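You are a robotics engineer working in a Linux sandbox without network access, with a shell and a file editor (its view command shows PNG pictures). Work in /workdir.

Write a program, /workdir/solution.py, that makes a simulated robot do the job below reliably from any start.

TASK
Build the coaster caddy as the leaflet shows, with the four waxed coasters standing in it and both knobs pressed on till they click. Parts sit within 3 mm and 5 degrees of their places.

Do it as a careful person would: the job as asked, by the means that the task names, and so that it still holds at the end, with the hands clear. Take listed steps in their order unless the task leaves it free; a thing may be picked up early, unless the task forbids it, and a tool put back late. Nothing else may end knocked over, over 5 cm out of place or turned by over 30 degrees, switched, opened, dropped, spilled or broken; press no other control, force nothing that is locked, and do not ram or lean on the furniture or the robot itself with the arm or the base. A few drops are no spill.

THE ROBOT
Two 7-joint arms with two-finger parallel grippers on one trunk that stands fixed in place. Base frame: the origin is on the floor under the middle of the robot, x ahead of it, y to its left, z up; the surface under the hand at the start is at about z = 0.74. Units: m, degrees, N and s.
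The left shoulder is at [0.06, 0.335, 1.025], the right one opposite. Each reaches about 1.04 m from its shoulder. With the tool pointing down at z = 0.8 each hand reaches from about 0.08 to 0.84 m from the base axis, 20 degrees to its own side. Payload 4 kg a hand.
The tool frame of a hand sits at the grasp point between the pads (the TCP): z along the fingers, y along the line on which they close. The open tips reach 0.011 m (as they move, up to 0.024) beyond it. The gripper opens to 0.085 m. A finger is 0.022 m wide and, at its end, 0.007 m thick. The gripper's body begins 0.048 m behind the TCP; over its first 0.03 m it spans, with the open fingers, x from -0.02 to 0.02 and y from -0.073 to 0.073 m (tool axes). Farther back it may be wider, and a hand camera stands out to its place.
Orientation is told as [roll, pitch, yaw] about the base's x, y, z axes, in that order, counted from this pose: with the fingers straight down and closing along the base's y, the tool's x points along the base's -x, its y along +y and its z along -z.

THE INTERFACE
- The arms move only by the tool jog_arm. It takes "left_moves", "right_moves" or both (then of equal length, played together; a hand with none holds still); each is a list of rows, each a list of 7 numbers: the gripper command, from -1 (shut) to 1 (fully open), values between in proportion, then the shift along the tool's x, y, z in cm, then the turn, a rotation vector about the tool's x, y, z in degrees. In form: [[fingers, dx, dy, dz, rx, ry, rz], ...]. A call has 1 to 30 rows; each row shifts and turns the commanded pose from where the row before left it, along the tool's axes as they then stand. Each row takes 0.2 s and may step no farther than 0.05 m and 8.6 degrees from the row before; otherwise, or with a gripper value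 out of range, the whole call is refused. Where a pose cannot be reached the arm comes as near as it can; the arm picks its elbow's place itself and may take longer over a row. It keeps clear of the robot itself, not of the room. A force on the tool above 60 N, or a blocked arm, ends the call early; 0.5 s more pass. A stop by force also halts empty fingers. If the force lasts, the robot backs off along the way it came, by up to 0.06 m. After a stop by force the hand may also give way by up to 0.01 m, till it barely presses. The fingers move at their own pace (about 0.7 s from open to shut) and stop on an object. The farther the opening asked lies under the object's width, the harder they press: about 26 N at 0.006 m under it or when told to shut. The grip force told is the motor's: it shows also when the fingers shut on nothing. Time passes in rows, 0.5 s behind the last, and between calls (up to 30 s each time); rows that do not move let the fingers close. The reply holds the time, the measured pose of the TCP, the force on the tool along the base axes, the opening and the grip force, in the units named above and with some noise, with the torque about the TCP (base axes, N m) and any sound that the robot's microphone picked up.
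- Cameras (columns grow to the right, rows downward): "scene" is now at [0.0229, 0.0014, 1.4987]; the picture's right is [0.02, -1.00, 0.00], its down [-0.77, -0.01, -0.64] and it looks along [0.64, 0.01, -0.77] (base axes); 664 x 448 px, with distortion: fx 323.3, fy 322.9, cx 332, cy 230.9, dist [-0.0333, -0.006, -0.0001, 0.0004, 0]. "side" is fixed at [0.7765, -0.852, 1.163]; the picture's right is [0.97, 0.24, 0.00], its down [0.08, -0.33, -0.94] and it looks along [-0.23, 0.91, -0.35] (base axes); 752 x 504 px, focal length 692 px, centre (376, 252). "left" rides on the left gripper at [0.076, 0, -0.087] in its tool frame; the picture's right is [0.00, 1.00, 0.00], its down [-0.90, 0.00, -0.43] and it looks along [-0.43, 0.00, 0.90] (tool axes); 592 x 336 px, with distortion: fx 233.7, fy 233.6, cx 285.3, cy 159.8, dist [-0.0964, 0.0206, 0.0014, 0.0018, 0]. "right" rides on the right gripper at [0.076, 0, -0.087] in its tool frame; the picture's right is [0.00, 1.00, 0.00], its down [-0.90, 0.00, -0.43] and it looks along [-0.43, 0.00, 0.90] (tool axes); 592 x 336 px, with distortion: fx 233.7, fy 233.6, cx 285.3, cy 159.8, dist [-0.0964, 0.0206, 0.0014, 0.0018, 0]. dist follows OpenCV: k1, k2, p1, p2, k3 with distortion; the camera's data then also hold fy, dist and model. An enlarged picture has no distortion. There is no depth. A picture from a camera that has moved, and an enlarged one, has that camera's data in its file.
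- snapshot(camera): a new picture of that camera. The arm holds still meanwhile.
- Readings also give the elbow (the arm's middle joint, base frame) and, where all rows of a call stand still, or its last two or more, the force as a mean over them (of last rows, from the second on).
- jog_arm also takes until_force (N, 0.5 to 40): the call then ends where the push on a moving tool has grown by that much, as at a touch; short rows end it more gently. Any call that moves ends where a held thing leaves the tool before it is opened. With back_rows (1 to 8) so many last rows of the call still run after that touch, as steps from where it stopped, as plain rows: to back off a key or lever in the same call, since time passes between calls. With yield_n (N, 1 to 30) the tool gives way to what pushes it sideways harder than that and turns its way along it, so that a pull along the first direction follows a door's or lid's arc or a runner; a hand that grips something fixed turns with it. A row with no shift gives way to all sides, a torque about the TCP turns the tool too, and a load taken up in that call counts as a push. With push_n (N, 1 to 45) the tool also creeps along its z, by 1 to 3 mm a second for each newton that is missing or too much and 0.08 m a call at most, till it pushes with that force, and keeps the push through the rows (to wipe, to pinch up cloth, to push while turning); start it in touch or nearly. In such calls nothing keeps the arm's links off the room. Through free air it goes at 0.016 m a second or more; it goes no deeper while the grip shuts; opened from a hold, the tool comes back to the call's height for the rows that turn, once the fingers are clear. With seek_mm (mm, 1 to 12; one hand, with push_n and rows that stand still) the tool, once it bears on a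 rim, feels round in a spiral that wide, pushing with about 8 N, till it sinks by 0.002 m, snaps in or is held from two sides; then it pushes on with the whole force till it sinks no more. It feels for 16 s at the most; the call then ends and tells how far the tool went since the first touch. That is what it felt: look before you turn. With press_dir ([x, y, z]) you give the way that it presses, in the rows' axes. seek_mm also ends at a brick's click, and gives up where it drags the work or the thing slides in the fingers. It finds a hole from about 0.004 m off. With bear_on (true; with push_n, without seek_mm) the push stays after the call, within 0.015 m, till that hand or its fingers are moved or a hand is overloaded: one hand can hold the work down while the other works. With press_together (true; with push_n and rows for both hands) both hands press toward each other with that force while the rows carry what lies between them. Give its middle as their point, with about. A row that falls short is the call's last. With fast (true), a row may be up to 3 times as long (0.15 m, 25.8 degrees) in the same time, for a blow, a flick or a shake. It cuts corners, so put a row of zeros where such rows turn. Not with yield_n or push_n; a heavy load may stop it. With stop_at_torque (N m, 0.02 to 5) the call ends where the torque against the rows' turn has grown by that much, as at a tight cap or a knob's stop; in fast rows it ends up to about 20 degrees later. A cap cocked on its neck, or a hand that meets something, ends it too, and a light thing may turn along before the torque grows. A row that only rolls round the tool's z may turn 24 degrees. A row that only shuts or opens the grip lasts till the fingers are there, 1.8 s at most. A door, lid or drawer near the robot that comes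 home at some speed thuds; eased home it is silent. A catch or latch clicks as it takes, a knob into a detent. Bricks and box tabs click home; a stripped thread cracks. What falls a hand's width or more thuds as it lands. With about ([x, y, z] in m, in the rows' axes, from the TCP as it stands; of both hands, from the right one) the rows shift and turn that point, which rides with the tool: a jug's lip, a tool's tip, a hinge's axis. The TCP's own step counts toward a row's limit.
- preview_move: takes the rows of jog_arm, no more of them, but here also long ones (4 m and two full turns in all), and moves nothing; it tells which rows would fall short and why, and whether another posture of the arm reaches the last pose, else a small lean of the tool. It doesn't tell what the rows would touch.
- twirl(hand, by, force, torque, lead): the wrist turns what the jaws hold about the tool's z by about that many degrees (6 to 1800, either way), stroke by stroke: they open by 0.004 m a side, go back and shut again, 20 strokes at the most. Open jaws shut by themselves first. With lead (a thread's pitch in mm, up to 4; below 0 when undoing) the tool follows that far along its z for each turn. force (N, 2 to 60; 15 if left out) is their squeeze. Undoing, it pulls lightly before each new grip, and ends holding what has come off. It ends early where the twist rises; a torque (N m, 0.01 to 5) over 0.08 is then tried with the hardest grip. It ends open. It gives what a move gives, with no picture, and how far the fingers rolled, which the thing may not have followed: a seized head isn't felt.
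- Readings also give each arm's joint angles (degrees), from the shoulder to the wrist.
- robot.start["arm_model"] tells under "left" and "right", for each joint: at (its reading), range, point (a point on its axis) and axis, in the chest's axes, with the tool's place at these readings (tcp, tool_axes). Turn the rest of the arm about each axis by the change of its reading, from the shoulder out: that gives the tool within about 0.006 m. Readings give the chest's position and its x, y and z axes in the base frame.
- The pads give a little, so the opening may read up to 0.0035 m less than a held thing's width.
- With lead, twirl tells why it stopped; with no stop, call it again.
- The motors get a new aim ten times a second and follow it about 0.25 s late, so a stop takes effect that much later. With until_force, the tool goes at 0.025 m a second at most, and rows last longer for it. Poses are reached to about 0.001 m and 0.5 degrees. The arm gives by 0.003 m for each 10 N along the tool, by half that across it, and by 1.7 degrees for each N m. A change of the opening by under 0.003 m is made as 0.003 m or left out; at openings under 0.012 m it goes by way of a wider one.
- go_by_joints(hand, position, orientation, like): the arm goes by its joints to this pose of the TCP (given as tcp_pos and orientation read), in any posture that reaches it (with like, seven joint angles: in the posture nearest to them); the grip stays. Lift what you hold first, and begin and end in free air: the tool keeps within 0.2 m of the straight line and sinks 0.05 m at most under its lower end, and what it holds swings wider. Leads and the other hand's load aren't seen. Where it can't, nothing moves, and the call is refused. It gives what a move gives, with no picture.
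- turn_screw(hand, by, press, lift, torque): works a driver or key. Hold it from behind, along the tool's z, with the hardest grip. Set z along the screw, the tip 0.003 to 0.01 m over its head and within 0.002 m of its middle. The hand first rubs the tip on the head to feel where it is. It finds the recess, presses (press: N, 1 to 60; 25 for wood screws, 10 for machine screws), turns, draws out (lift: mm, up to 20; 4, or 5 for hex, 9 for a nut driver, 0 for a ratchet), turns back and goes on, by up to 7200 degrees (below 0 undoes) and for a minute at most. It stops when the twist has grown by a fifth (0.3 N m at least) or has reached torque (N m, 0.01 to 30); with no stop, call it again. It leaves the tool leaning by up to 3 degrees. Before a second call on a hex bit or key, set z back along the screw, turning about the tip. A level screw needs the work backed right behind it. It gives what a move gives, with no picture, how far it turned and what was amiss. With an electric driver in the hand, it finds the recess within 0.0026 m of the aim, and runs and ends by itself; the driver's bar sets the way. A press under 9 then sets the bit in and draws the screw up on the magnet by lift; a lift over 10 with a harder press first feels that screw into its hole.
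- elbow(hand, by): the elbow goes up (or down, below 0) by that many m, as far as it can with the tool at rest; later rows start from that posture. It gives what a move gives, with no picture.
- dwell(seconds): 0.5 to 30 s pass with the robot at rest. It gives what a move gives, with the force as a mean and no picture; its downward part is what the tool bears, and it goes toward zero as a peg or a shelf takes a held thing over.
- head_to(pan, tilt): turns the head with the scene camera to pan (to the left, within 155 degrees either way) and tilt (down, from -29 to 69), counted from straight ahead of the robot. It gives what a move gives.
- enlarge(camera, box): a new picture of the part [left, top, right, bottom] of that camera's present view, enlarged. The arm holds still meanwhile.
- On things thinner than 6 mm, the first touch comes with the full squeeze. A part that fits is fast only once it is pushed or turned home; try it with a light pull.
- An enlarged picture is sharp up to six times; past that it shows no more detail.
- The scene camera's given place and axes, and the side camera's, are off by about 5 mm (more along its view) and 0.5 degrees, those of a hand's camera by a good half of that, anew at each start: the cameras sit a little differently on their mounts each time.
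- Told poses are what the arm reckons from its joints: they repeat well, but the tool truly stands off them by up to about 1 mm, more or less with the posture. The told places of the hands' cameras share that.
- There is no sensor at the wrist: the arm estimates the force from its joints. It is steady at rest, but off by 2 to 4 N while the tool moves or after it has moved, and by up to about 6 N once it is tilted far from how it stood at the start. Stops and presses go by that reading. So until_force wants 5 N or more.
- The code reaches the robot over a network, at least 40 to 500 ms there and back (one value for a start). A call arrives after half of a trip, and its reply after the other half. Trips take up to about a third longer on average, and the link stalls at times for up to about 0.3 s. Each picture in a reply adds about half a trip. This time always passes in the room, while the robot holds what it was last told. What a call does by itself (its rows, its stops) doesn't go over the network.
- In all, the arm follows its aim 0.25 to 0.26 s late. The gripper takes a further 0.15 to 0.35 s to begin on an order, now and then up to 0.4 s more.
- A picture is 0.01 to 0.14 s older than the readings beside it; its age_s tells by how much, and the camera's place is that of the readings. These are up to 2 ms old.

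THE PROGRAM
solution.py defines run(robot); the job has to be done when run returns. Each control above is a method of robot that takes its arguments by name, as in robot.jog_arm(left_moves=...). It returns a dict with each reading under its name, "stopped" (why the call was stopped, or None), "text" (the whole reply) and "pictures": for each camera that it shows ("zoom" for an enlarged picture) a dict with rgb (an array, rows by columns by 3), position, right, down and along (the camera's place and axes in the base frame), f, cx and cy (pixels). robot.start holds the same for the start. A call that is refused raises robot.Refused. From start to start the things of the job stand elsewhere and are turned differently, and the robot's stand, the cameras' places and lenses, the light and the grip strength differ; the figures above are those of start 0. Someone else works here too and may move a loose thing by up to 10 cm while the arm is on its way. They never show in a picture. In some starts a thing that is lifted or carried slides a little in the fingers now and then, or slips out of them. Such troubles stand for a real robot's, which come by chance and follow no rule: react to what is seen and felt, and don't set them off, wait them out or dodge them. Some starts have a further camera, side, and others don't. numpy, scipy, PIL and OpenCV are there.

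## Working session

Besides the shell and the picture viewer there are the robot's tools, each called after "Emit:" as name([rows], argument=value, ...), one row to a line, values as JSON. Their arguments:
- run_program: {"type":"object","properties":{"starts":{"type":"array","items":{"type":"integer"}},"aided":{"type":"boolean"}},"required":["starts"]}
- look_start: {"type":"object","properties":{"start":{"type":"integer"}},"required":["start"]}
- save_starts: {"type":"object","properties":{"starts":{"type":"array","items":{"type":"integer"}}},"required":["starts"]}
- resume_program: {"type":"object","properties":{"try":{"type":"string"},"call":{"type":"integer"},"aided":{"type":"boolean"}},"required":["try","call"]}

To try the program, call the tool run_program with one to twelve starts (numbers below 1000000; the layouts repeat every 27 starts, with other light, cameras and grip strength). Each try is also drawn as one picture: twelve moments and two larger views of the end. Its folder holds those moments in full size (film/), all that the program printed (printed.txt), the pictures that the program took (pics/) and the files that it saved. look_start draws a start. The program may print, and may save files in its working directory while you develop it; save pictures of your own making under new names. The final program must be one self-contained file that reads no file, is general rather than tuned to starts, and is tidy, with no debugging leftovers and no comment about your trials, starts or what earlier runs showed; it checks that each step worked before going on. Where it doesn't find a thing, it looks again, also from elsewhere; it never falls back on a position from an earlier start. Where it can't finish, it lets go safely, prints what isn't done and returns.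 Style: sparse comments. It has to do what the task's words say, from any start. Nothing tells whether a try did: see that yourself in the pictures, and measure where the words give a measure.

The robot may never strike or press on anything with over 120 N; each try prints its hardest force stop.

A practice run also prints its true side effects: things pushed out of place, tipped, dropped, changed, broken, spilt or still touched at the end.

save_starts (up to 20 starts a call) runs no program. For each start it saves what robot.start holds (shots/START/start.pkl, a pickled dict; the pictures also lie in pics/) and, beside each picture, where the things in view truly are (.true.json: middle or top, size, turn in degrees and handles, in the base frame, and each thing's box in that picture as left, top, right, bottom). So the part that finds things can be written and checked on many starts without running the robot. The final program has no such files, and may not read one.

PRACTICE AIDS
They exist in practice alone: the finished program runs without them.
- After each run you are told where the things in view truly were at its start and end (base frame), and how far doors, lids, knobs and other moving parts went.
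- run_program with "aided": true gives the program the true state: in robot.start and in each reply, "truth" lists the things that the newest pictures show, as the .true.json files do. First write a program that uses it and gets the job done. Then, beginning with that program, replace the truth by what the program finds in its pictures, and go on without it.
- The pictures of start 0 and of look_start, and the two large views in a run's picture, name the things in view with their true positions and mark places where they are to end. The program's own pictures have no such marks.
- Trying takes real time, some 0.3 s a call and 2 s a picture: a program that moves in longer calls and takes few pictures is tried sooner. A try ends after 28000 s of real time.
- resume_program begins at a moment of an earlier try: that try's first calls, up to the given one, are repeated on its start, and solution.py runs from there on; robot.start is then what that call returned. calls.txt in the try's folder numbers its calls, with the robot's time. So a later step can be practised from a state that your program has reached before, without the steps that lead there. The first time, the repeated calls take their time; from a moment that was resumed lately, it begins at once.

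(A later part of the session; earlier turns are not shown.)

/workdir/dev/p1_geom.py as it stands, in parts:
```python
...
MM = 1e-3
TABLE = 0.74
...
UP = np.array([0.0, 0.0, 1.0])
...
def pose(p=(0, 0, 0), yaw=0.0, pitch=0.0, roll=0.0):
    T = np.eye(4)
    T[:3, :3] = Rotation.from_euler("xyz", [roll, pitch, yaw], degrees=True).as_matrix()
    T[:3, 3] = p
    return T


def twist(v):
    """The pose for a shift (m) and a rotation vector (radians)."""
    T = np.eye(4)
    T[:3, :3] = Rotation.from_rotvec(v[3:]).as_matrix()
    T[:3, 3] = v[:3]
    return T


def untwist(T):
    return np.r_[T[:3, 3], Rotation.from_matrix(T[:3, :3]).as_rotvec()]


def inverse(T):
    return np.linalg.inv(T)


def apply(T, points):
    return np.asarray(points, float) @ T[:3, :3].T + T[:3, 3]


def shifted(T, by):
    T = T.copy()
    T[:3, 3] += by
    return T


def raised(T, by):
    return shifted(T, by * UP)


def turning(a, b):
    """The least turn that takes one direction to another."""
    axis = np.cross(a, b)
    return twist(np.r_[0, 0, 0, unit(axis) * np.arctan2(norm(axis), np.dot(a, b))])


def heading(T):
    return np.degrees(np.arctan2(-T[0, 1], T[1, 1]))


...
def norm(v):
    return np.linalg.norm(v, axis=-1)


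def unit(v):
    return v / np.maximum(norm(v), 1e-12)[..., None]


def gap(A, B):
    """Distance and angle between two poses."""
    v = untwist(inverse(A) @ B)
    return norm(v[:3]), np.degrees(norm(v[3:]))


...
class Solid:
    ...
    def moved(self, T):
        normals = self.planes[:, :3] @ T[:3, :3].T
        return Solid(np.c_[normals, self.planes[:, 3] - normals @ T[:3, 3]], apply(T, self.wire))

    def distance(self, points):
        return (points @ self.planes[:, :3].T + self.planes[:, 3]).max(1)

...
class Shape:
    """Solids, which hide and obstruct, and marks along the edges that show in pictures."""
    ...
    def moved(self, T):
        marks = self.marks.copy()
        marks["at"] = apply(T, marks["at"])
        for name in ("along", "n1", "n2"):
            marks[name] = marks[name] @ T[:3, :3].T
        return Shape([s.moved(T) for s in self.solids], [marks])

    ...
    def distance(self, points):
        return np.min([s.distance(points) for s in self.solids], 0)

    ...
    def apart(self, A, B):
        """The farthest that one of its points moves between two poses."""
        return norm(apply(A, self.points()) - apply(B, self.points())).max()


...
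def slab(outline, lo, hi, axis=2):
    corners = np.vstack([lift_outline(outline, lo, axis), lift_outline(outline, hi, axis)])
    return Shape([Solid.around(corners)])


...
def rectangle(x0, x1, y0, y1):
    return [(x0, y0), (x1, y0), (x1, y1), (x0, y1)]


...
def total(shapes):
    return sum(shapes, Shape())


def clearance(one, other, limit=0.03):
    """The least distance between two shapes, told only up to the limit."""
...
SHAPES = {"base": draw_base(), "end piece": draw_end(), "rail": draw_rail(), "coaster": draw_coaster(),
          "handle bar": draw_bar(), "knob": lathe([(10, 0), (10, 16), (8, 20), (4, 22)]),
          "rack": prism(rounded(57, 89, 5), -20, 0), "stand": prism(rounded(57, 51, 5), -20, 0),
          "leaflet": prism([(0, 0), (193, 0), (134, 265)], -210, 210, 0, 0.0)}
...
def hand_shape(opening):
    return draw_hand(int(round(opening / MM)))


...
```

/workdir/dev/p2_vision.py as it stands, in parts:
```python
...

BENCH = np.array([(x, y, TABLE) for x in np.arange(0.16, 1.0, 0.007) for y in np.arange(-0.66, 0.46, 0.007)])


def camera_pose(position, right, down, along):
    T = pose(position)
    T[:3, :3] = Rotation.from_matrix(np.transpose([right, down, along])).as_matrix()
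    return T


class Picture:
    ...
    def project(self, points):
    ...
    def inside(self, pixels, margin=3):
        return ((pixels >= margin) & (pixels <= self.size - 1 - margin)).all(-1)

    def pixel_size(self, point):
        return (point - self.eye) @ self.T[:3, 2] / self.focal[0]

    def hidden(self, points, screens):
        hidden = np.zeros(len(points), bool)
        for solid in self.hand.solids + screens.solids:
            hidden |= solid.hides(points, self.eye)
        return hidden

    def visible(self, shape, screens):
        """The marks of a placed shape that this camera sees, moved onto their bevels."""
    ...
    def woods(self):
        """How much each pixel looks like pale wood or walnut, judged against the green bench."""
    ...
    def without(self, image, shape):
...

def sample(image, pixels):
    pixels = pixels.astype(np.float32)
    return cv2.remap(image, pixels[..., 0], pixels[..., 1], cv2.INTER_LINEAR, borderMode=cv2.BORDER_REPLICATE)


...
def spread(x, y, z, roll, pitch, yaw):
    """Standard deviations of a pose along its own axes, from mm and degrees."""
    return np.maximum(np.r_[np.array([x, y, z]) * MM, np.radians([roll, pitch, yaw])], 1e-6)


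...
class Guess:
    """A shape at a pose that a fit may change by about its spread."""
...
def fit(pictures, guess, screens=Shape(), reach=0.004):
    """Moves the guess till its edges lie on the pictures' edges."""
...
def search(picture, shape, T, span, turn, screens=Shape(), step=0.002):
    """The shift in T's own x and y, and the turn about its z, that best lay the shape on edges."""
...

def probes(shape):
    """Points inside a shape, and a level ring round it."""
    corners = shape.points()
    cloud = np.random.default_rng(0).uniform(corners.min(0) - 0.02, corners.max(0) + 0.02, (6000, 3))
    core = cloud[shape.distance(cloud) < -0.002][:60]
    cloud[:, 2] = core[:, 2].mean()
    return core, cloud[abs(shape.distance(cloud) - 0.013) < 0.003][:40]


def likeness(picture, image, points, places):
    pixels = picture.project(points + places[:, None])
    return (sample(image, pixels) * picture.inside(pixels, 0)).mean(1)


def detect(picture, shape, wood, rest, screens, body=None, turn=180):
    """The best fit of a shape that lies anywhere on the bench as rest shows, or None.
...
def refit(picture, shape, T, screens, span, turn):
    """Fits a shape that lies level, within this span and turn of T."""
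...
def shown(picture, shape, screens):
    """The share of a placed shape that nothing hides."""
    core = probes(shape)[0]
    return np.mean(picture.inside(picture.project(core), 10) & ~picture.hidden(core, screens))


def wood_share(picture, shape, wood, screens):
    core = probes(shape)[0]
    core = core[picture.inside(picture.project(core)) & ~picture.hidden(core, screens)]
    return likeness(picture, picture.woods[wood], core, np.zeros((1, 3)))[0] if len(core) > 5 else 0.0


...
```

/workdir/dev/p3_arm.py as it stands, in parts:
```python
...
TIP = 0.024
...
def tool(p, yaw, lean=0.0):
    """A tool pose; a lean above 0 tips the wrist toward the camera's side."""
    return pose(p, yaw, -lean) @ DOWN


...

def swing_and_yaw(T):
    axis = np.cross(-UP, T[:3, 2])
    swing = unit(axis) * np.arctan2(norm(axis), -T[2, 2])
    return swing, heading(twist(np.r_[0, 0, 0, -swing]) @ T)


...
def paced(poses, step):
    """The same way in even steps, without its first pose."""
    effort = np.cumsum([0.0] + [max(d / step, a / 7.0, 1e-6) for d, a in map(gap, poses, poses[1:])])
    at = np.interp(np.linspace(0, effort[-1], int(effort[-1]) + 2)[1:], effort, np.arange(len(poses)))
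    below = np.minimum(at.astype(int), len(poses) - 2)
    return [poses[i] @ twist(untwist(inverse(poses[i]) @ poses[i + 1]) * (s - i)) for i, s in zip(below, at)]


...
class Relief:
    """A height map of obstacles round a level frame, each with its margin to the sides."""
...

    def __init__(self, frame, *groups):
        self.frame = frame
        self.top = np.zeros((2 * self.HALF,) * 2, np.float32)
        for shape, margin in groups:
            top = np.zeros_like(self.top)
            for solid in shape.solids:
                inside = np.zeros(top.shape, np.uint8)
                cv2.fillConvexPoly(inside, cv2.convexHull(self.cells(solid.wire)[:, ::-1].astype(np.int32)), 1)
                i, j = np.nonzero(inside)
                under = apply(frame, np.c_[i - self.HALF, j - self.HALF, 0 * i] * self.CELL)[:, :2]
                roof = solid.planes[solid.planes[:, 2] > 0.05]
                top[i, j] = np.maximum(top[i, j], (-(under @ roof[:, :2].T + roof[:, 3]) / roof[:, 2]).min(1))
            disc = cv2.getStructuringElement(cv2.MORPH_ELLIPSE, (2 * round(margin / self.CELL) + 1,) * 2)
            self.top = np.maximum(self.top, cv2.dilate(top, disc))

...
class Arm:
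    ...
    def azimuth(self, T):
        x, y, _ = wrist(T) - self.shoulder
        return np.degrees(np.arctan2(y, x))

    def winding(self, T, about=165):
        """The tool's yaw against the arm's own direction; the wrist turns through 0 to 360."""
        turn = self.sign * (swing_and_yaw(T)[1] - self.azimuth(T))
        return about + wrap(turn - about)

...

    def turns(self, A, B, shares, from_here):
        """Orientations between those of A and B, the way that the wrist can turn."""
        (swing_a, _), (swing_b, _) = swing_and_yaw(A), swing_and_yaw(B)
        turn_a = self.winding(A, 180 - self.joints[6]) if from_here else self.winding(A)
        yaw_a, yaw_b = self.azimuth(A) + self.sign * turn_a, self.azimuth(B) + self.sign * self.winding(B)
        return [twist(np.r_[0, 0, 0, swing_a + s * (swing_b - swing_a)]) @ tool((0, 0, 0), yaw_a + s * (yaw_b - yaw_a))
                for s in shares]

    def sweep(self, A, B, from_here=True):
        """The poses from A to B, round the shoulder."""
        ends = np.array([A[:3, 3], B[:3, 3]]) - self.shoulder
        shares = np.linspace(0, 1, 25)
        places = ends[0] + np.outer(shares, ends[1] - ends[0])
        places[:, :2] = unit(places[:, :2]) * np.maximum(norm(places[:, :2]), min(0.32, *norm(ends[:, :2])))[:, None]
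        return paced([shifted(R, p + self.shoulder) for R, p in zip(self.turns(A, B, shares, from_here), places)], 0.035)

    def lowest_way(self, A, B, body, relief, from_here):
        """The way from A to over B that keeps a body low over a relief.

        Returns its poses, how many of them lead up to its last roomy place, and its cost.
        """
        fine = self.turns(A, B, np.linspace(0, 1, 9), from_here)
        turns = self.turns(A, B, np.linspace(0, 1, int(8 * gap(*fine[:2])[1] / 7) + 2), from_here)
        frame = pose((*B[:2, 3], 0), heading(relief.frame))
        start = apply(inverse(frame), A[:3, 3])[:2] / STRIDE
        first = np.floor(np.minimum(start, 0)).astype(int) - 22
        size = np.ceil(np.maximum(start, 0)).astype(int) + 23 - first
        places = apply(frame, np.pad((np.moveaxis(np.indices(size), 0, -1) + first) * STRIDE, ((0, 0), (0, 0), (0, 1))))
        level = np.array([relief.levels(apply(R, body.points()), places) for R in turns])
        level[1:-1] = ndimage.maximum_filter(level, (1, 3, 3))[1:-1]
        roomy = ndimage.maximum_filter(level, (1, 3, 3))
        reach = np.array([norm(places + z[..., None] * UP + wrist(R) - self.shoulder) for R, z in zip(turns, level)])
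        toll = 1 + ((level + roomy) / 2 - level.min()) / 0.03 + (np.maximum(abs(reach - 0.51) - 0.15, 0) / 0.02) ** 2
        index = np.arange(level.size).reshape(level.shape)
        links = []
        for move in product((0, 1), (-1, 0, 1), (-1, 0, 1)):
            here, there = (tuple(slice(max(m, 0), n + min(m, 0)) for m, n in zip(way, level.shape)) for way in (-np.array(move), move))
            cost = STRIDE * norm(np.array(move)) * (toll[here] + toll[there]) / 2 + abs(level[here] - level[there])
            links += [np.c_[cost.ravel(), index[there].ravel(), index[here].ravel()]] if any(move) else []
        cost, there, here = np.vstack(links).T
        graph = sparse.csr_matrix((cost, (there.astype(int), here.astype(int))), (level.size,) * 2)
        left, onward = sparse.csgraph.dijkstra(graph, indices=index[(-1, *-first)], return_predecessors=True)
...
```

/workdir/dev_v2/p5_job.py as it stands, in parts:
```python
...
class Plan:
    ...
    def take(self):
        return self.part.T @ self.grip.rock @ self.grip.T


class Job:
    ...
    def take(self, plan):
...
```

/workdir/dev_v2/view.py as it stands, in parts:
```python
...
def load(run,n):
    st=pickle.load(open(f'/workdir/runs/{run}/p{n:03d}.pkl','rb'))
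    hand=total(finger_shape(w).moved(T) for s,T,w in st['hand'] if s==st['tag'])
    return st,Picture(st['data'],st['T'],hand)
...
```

```bash
cd /workdir && python3 - <<'E'
p='/workdir/dev/p2_vision.py'; s=open(p).read()
s+='''

def wood_volume(pictures, wood, corner, count, screens):
    """How surely each cell of a grid holds wood of this kind that isn't among the screens."""
    cells = corner + np.indices(count).reshape(3, -1).T * CELL
    masks = [cv2.morphologyEx(picture.woods[wood], cv2.MORPH_CLOSE, np.ones((7, 7))) for picture in pictures]
    read = lambda picture, image, points: likeness(picture, image, np.zeros((1, 3)), points)
    new = np.mean([read(p, p.without(mask, screens), cells) for p, mask in zip(pictures, masks)], 0)
    live = np.flatnonzero(new > 0.15)
    live = live[screens.distance(cells[live]) > -0.002]
    points, volume = cells[live], np.zeros(len(cells), np.float32)
    votes = [np.where(p.hidden(points, screens) | ~p.inside(p.project(points)), 0.7, read(p, mask, points))
             for p, mask in zip(pictures, masks)]
    volume[live] = np.min(votes, 0) * (0.6 + 0.4 * new[live])
    return volume.reshape(count)


def propose(volume, corner, shape, rolls, pitches):
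    """Different poses in which the shape best fills the volume."""
    middle = shape.middle()
    core, shell = (points - middle for points in probes(shape, 0.007, False))
    padded = np.pad(volume, 32)
    places = np.argwhere(ndimage.uniform_filter(volume, 2) > 0.4)
    places = places[np.random.default_rng(0).permutation(len(places))[:1500]]
    flat = np.ravel_multi_index((places + 32).T, padded.shape)
    strides = np.array(padded.strides) // padded.itemsize
    found = []
    for roll, pitch, yaw in product(rolls, pitches, range(0, 360, 10)) if len(places) else []:
        R = pose((0, 0, 0), yaw, pitch, roll)
        inner, outer = (padded.take(flat[:, None] + np.round(apply(R, points) / CELL).astype(int) @ strides).mean(1)
                        for points in (core, shell))
        best = (inner - 0.5 * outer).argmax()
        found.append((inner[best] - 0.5 * outer[best], shifted(R, corner + places[best] * CELL - apply(R, middle))))
    chosen = []
    for score, T in sorted(found, key=lambda pair: -pair[0])[:600]:
        if score > 0.15 and len(chosen) < 40 and all(a > 22 or d > 0.06 for d, a in (gap(T, Q) for Q in chosen)):
            chosen.append(T)
    return chosen


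def locate(pictures, shape, wood, spot, screens, rolls, pitches):
    """The best fit of a part that lies in any way near this spot, from pictures of several sides; or None."""
    corner = np.r_[spot[:2] - 0.2, TABLE + CELL / 2]
    volume = wood_volume(pictures, wood, corner, (100, 100, 52), screens)
    centre = pose(shape.middle())
    centred = shape.moved(inverse(centre))

    def tried(T, reach):
        guess = fit(pictures, Guess(centred, T, spread(8, 8, 8, 8, 8, 8)), screens, reach)
        core = (apply(guess.T, probes(centred)[0]) - corner) / CELL
        guess.score = guess.match * np.sqrt(ndimage.map_coordinates(volume, core.T, order=1).mean()) * (guess.seen > 15)
        return guess

    guesses = [tried(T @ centre, 0.008) for T in propose(volume, corner, shape, rolls, pitches)]
    flips = [pose(), pose(roll=180), pose(pitch=180), pose(yaw=180)]
    guesses += [tried(guess.T @ F, 0.004) for guess in sorted(guesses, key=lambda guess: -guess.score)[:4] for F in flips]
    best = max(guesses, key=lambda guess: guess.score, default=None)
    if best:
        best.shape, best.T = shape, best.T @ inverse(centre)
    return best


def engraving(pictures, T, screens):
    """For the two faces of a coaster, how much of a pattern shows there; None for a hidden face."""
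    grid = np.array([(x, 0, z) for x in range(-36, 37, 2) for z in range(12, 84, 2)]) * MM
    amounts = []
    for side in (-1, 1):
        face, best = apply(T, grid + (0, side * 0.0075, 0)), (0.25, None)
        for picture in pictures:
            pixels = picture.project(face)
            free = picture.inside(pixels) & ~picture.hidden(face, screens)
            view = free.mean() * unit(picture.eye - face.mean(0)) @ T[:3, 1] * side
            if view > best[0]:
                best = (view, np.ptp(np.percentile(sample(picture.tones, pixels[None, free])[0, :, 0], (10, 80))))
        amounts.append(best[1])
    return amounts
'''
s=s.replace('''def probes(shape):
    """Points inside a shape, and a level ring round it."""
    corners = shape.points()
    cloud = np.random.default_rng(0).uniform(corners.min(0) - 0.02, corners.max(0) + 0.02, (6000, 3))
    core = cloud[shape.distance(cloud) < -0.002][:60]
    cloud[:, 2] = core[:, 2].mean()
    return core, cloud[abs(shape.distance(cloud) - 0.013) < 0.003][:40]
''','''def probes(shape, off=0.013, level=True):
    """Points inside a shape, and a level ring or a whole shell round it."""
    corners = shape.points()
    cloud = np.random.default_rng(0).uniform(corners.min(0) - 0.02, corners.max(0) + 0.02, (6000, 3))
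    core = cloud[shape.distance(cloud) < -0.002][:60]
    if level:
        cloud[:, 2] = core[:, 2].mean()
    return core, cloud[abs(shape.distance(cloud) - off) < 0.003][:40]
''')
s=s.replace('''def sample(image, pixels):
    pixels = pixels.astype(np.float32)
    return cv2.remap(image, pixels[..., 0], pixels[..., 1], cv2.INTER_LINEAR, borderMode=cv2.BORDER_REPLICATE)
''','''def sample(image, pixels):
    parts = np.array_split(pixels.astype(np.float32), len(pixels) // 30000 + 1)
    return np.concatenate([cv2.remap(image, p[..., 0], p[..., 1], cv2.INTER_LINEAR, borderMode=cv2.BORDER_REPLICATE) for p in parts])
''')
s=s.replace('''def camera_pose(''','''CELL = 0.004


def camera_pose(''',1).replace('''np.arange(-0.66, 0.46, 0.007)])


CELL''','''np.arange(-0.66, 0.46, 0.007)])
CELL''')
open(p,'w').write(s)

p='/workdir/dev/p3_arm.py'; s=open(p).read()
s=s.replace('''def swing_and_yaw(T):
    axis = np.cross(-UP, T[:3, 2])
    swing = unit(axis) * np.arctan2(norm(axis), -T[2, 2])
    return swing, heading(twist(np.r_[0, 0, 0, -swing]) @ T)
''','''def drawn_back(T, by):
    """The tool lifted so that the pads stay in their planes."""
    return shifted(T, by * unit(UP - T[:3, 1] * T[2, 1]))


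def swing_and_yaw(T):
    swing = turning(-UP, T[:3, 2])
    return untwist(swing)[3:], heading(inverse(swing) @ T)
''')
s=s.replace('''    def __init__(self, frame, *groups):
        self.frame = frame
''','''    def __init__(self, frame, off_bench, *groups):
        self.frame, self.off_bench = frame, off_bench
''')
a=s.index("    def turns("); b=s.index("    def sweep(")
s=s[:a]+'''    def turns(self, A, B, shares, from_here, loaded=True):
        """Orientations between those of A and B, the way that the wrist can turn. A load stays upright."""
        turn_a = self.winding(A, 180 - self.joints[6]) if from_here else self.winding(A)
        yaws = self.azimuth(A) + self.sign * turn_a, self.azimuth(B) + self.sign * self.winding(B)
        turns = []
        for s in shares:
            yaw = yaws[0] + s * (yaws[1] - yaws[0])
            a, b = (apply(pose(yaw=loaded * (yaw - own)), swing_and_yaw(T)[0]) for T, own in zip((A, B), yaws))
            turns.append(twist(np.r_[0, 0, 0, a + s * (b - a)]) @ tool((0, 0, 0), yaw))
        return turns

'''+s[b:]
s=s.replace('''        return paced([shifted(R, p + self.shoulder) for R, p in zip(self.turns(A, B, shares, from_here), places)], 0.035)''','''        turns = self.turns(A, B, shares, True, False)
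        return paced([shifted(R, p + self.shoulder) for R, p in zip(turns, places)], 0.035)''').replace("def sweep(self, A, B, from_here=True):","def sweep(self, A, B):")
s=s.replace('''    def lowest_way(self, A, B, body, relief, from_here):
        """The way from A to over B that keeps a body low over a relief.
''','''    def lowest_way(self, A, B, hand, load, relief, from_here):
        """The way from A to over B that keeps a load low over a relief, and over the bench.
''')
s=s.replace("apply(R, body.points()), places)","apply(R, (hand + load).points()), places)")
s=s.replace('''        toll = 1 + ((level + roomy) / 2 - level.min()) / 0.03 + (np.maximum(abs(reach - 0.51) - 0.15, 0) / 0.02) ** 2
''','''        brink = np.array([relief.off_bench(places + apply(R, load.middle())) for R in turns]) + 0.06
        toll = 1 + ((level + roomy) / 2 - level.min()) / 0.03
        toll += (np.maximum(abs(reach - 0.51) - 0.15, 0) / 0.02) ** 2 + (np.maximum(brink, 0) / 0.02) ** 2
''')
open(p,'w').write(s)
E
cat > dev/p4_kit.py <<'E'


# ---------------------------------------------------------------- the steps of the leaflet

@dataclass(eq=False)
class Grip:
    cost: float
    width: float
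    T: np.ndarray  # the tool in the frame of the held part
    rock: np.ndarray  # how the part tips as the fingers close


@dataclass(eq=False)
class Kind:
    name: str
    wood: str
    seats: list  # on the base
    hover: float  # this far over its seat it is still free
    gates: dict  # heights over the seat (mm) where it may catch, with its play there in x and y (mm)
    grips: list
    side_grips: list = field(default_factory=list)  # to set it up when it has fallen over
    turns: tuple = (0, 180)
    tilts: tuple = (0,)
    way_in: tuple = ((0, 0, 0),)  # at a height (mm): its shift (mm) and its slope toward the gripped end
    proud: float = 0.0065  # stopped higher over its seat, it isn't home

    @property
    def shape(self):
        return SHAPES[self.name]


def grip_at(width, x, z, yaw, lean, roll=0, best=0, cost=0.0):
    """The grip with the middle of the finger tips at x, z (mm) of a part."""
    T = pose(yaw=yaw) @ tool((x * MM, 0, z * MM), 0, lean)
    rock = pose((0, 0, 0.011), roll=roll) @ pose((0, 0, -0.011))
    return Grip(cost + abs(lean - best) / 40 + 0.3 * (lean < 0) + abs(roll) / 10, width * MM, shifted(T, -TIP * T[:3, 2]), rock)


def sine(angle):
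    return np.sin(np.radians(angle))


def low_grips(width, floor, yaws, shifts=(0,), rolls=(0,)):
    return [grip_at(width, x + 3 * sine(lean), floor + 8 * abs(sine(lean)) + 12 * abs(sine(roll)), yaw, lean, roll, cost=abs(x) / 60)
            for yaw, x, roll, lean in product(yaws, shifts, rolls, (0, 12, 24, 36, -12, -24, -36))]


def side_grips(width, places):
    return [grip_at(width, side * x, z, yaw, side * lean, best=side * 45)
            for (x, z, lean), side, yaw in product(places, (1, -1), (90, 270))]


END = Kind("end piece", "pale", [pose((x * MM, 0, 0), 90) for x in (-66, 66)], 0.030, {13.5: (0.9, 0.7)},
           [grip_at(12, 20 * sine(lean), 99, yaw, lean) for yaw in (0, 180) for lean in (0, 12, 22, 32, -12, -22, -32)],
           side_grips(30, [(-4.5, 115, 30), (-2.8, 117, 45), (-0.5, 122, 60), (2, 124, 75), (4.5, 124, 88)]))
RAIL = Kind("rail", "walnut", [pose((0, y * MM, 0.016)) for y in (-55, 55)], 0.040,
            {23.5: (9, 0.6), 16: (9, 0.6), 11.5: (0.5, 1.5), 4.5: (0.5, 1.5)},
            low_grips(10, 5, (0, 180), (0, -25, 25), (0, -9, 9, -18, 18)), way_in=((0, 0, 0), (7, 0, 3)), proud=0.0018)
# A coaster's gripped corner goes in first and leans on the groove's end, so that the far corner clears.
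COASTER = Kind("coaster", "pale", [pose((x * MM, 0, -0.014), 90) for x in (-39, -13, 13, 39)], 0.070,
               {56: (2.0, 9), 18: (1.8, 0.45), 11.5: (1.5, 0.6)},
               [grip_at(15, x, 80, yaw, lean, best=20) for yaw in (0, 180)
                for x, lean in ((-33, 30), (-35, 20), (-36, 10), (0, 0), (33, -30), (35, -20))],
               tilts=(0, -2, 2), way_in=((4, 1.6, 0), (11.6, 2.4, 5), (14, -1.2, 5), (24, -1.2, 5), (48, 0.5, 5)))
BAR = Kind("handle bar", "walnut", [pose((0, 0, 0.132))], 0.040, {22: (1.0, 1.0)}, low_grips(26, 2.5, (0, 180), (0, -25, 25)))
KNOB = Kind("knob", "walnut", [pose((x * MM, 0, 0.144)) for x in (-66, 66)], 0.034, {10: (0.8, 0.8)},
            low_grips(20, 4, range(0, 360, 30)), side_grips(20, [(0, 9.5, 45), (2, 11, 60)]),
            turns=tuple(range(0, 360, 30)), proud=0.0045)
STEPS = [END, RAIL, COASTER, BAR, KNOB]
LOW_THINGS = slab(rectangle(-100, 1400, -900, 900), 700, TABLE / MM + 12)
HOLDERS = {"rack": (COASTER, [pose((0, y * MM, -0.015)) for y in (-69, -23, 23, 69)]),
           "stand": (END, [pose((0, y * MM, 0)) for y in (-32, 32)])}


@dataclass(eq=False)
class Part:
    kind: Kind
    T: np.ndarray
    rough: bool = True
    stray: bool = False  # no longer as it was laid out

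    def placed(self):
        return self.kind.shape.moved(self.T)

    def middle(self):
        return apply(self.T, self.kind.shape.middle())


def settled(kind, T):
    """A found pose, turned the most upright among like ones, and squared up if it lies on something level."""
    middle = pose(kind.shape.middle())
    alike = {COASTER: [pose(pitch=a) for a in (0, 90, 180, 270)], BAR: [pose(), pose(roll=180)],
             KNOB: [pose(yaw=a) for a in range(360)]}.get(kind, [pose()])
    C = max((T @ middle @ R for R in alike), key=lambda C: C[2, 2] + 0.01 * C[2, 1])
    axis = np.abs(C[2, :3]).argmax()
    squared = shifted(turning(C[:3, axis] * np.sign(C[2, axis]), UP) @ shifted(C, -C[:3, 3]), C[:3, 3]) @ inverse(middle)
    if kind.shape.apart(squared, C @ inverse(middle)) < 0.0035:
        for level in (TABLE, TABLE + 0.02, TABLE + 0.0055):
            drop = level - apply(squared, kind.shape.points())[:, 2].min()
            if abs(drop) < 0.003:
                return raised(squared, drop)
    return C @ inverse(middle)


class Bench:
    """What is known of the things on the bench."""

    def __init__(self):
        self.base = None
        self.rough = {"base", "rack", "stand"}
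        self.fixed = {}
        self.row = None  # the frame of the line of holders
        self.keep_off = Shape()
        self.loose = []
        self.fitted = []  # parts with their poses on the base

    def caddy(self, without=None):
        return SHAPES["base"] + total(part.placed() for part in self.fitted if part is not without)

    def free_seats(self, kind):
        taken = [part.T for part in self.fitted if part.kind is kind]
        return [S for S in kind.seats if all(gap(S, T)[0] > 0.005 for T in taken)]

    def loose_ones(self, kind):
        return [part for part in self.loose if part.kind is kind]

    def missing(self, kind):
        return len(self.free_seats(kind)) - len(self.loose_ones(kind))

    def things(self, *without):
        """The shapes of all that is known, but for those parts and names."""
        shapes = [SHAPES[name].moved(T) for name, T in self.fixed.items() if name not in without]
        shapes += [part.placed() for part in self.loose if part not in without]
        if self.base is not None and "base" not in without:
            shapes.append(self.caddy().moved(self.base))
        return total(shapes)

    def off_bench(self, points):
        """How far these points lie outside the part of the bench that belongs to this job."""
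        u, v, _ = np.moveaxis(apply(inverse(self.row), points), -1, 0)
        return np.max([-0.535 - u, u - 0.22, -0.235 - v, v - 0.25], 0)

    def relief(self, *without):
        exact = [name for name in ("base", "rack", "stand") if name not in self.rough]
        racked = [part for part in self.loose if part.kind.wood == "pale" and not part.rough]
        others = [item for item in (*self.fixed, "base", *self.loose) if item not in exact + racked]
        return Relief(pose((*self.base[:2, 3], 0), heading(self.base)), self.off_bench, (self.things(*others, *without), 0.007),
                      (self.things(*exact, *racked, *without) + self.keep_off + LOW_THINGS, 0.02))

    def room(self, T, opening, *without):
        """How much room the hand has at T and on its way up, told up to 12 mm."""
        hands = [hand_shape(opening).moved(drawn_back(T, z)) for z in (0, 0.015, 0.035, 0.06, 0.1, 0.15)]
        if hands[0].points()[:, 2].min() < TABLE:
            return -1.0
        things = self.things(*without)
        return min(min(clearance(hand, things, 0.012), 0.008 + 0.3 * clearance(hand, self.keep_off, 0.014)) for hand in hands)

    # -------- from the head's picture

    def lay_out(self, picture):
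        """Finds the base, the holders with their parts, and the leaflet."""
        self.base, self.fixed, self.loose = None, {}, []
        if not self.find_base(picture):
            return False
        for name, (kind, slots) in HOLDERS.items():
            body = total(kind.shape.moved(S) for S in slots)
            found = detect(picture, SHAPES[name] + body, kind.wood, pose((0, 0, TABLE + 0.02)), self.things(), body)
            if not found:
                return False
            self.fixed[name] = found.T
            self.loose += [Part(kind, found.T @ S) for S in slots]
        along = self.fixed["stand"][:3, 3] - self.fixed["rack"][:3, 3]
        for part in self.loose:
            if part.T[:3, 1] @ along > 0:  # the cork faces away from the stand
                part.T = part.T @ pose(yaw=180)
        self.row = row = pose((*self.fixed["stand"][:2, 3], TABLE), np.degrees(np.arctan2(along[1], along[0])))
        self.fixed["leaflet"] = search(picture, SHAPES["leaflet"], row @ pose((-0.225, 0.103, 0)), 0.09, 6,
                                       self.things(), 0.004)[1]
        # Beyond the stand are the hoses, valves and sign of another job; behind the bench is a wall.
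        zones = [(165, 500, -220, 50, 16), (160, 500, 50, 200, 130), (190, 500, 160, 200, 420), (-600, 500, 320, 360, 600)]
        self.keep_off = total(slab(rectangle(*zone[:4]), 0, zone[4]) for zone in zones).moved(row)
        return True

    def find_base(self, picture):
        found = detect(picture, self.caddy(), "pale", pose((0, 0, TABLE + 0.02)), self.things("base"), SHAPES["base"],
                       360 if self.fitted else 180)
        if found and self.base is not None and not self.fitted and gap(found.T, self.base)[1] > 90:
            found.T = found.T @ pose(yaw=180)
        if found:
            self.base = found.T
        return bool(found)

    def find_loose(self, picture, rough, kinds=(BAR, RAIL, KNOB)):
        for kind in kinds:
            for _ in range(self.missing(kind)):
                found = detect(picture, kind.shape, kind.wood, pose((0, 0, TABLE)), self.things(), turn=6 if kind is KNOB else 180)
                if not found:
                    break
                self.loose.append(Part(kind, found.T, rough))

    def unexplained(self, picture, kind):
        """The two places where the most of this kind's wood shows though nothing known is there."""
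        places = BENCH[self.off_bench(BENCH) < 0]
        known = 1 - picture.without(np.ones(picture.size[::-1], np.float32), self.things())
        size = int(0.02 / picture.pixel_size(self.base[:3, 3])) | 1
        image = cv2.blur(picture.woods[kind.wood] * (1 - cv2.dilate(known, np.ones((size, size)))), (size, size))
        scores, found = likeness(picture, image, 0.01 * UP[None], places), []
        while len(found) < 2 and scores.max() > 0.1:
            found.append(places[scores.argmax()] + 0.02 * UP)
            scores[norm(places - found[-1]) < 0.12] = 0
        return found

    # -------- from the hands' pictures

    def check_base(self, picture, screens=Shape()):
        """Follows the caddy; False if it should show there and doesn't."""
        screens = screens + self.things("base")
        if len(picture.visible(self.caddy().moved(self.base), screens)) < 80:
            return True
        for span in (0.025,) if "base" in self.rough else (0.0, 0.025):
            found = refit(picture, self.caddy(), self.base, screens, span, 6)
            if found.support > 0.5:
                self.base = found.T
                self.rough.discard("base")
                return True
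        return self.find_base(picture)

    def check_holders(self, picture):
        for name, (kind, _) in HOLDERS.items():
            T = self.fixed[name]
            parts = [part for part in self.loose_ones(kind) if part.rough]
            shape = SHAPES[name] + total(part.placed() for part in parts).moved(inverse(T))
            screens = self.things(name, *parts)
            if name in self.rough and len(picture.visible(shape.moved(T), screens)) > 150:
                found = refit(picture, shape, T, screens, 0.022, 4)
                if found.support > 0.5:
                    self.fixed[name] = found.T
                    self.rough.discard(name)
                    for part in parts:
                        part.T, part.rough = found.T @ inverse(T) @ part.T, False

    def check_part(self, picture, part):
        screens = self.things(part)
        for span in (0.025,) if part.rough else (0.0, 0.012):
            found = refit(picture, part.kind.shape, part.T, screens, span, 0 if part.kind is KNOB else 8)
            if found.seen > 8 and found.support * wood_share(picture, found.placed(), part.kind.wood, screens) > 0.42:
                part.T, part.rough = found.T, False
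                return True
        return False

    def update(self, picture, wanted=None):
        """Follows all that the picture shows well, and drops what is no longer there."""
        self.check_holders(picture)
        base_seen = self.check_base(picture)
        for part in list(self.loose):
            if part is wanted or (part.kind.wood == "walnut" and shown(picture, part.placed(), self.things(part)) > 0.8):
                if not self.check_part(picture, part):
                    self.loose.remove(part)
        self.find_loose(picture, False)
        return base_seen

    def find_stray(self, pictures, kind, spot):
        """Finds a part however it lies near this spot, and notes it as loose, or as fitted if it is in its seat."""
        rolls, pitches = (range(0, 360, 90), (0,)) if kind is KNOB else (range(0, 360, 15), (0, -14, 14))
        found = locate(pictures, kind.shape, kind.wood, spot, self.things(), rolls, pitches)
        if not found or found.score < 0.35:
            return False
        T = found.T
        if kind is COASTER:
            front, back = (0.3 if amount is None else amount for amount in engraving(pictures, T, self.things()))
            T = T @ pose(yaw=180 * (back > front))
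        T = settled(kind, T)
        for S, turn in product(self.free_seats(kind), (0, 180)):
            seat = S @ pose(yaw=heading(inverse(self.base @ S) @ T) if kind is KNOB else turn)
            if kind.shape.apart(self.base @ seat, T) < 0.0035:
                self.fitted.append(Part(kind, seat))
                return True
        self.loose.append(Part(kind, T, False, True))
        return True
E
```

```text
(no output)
```

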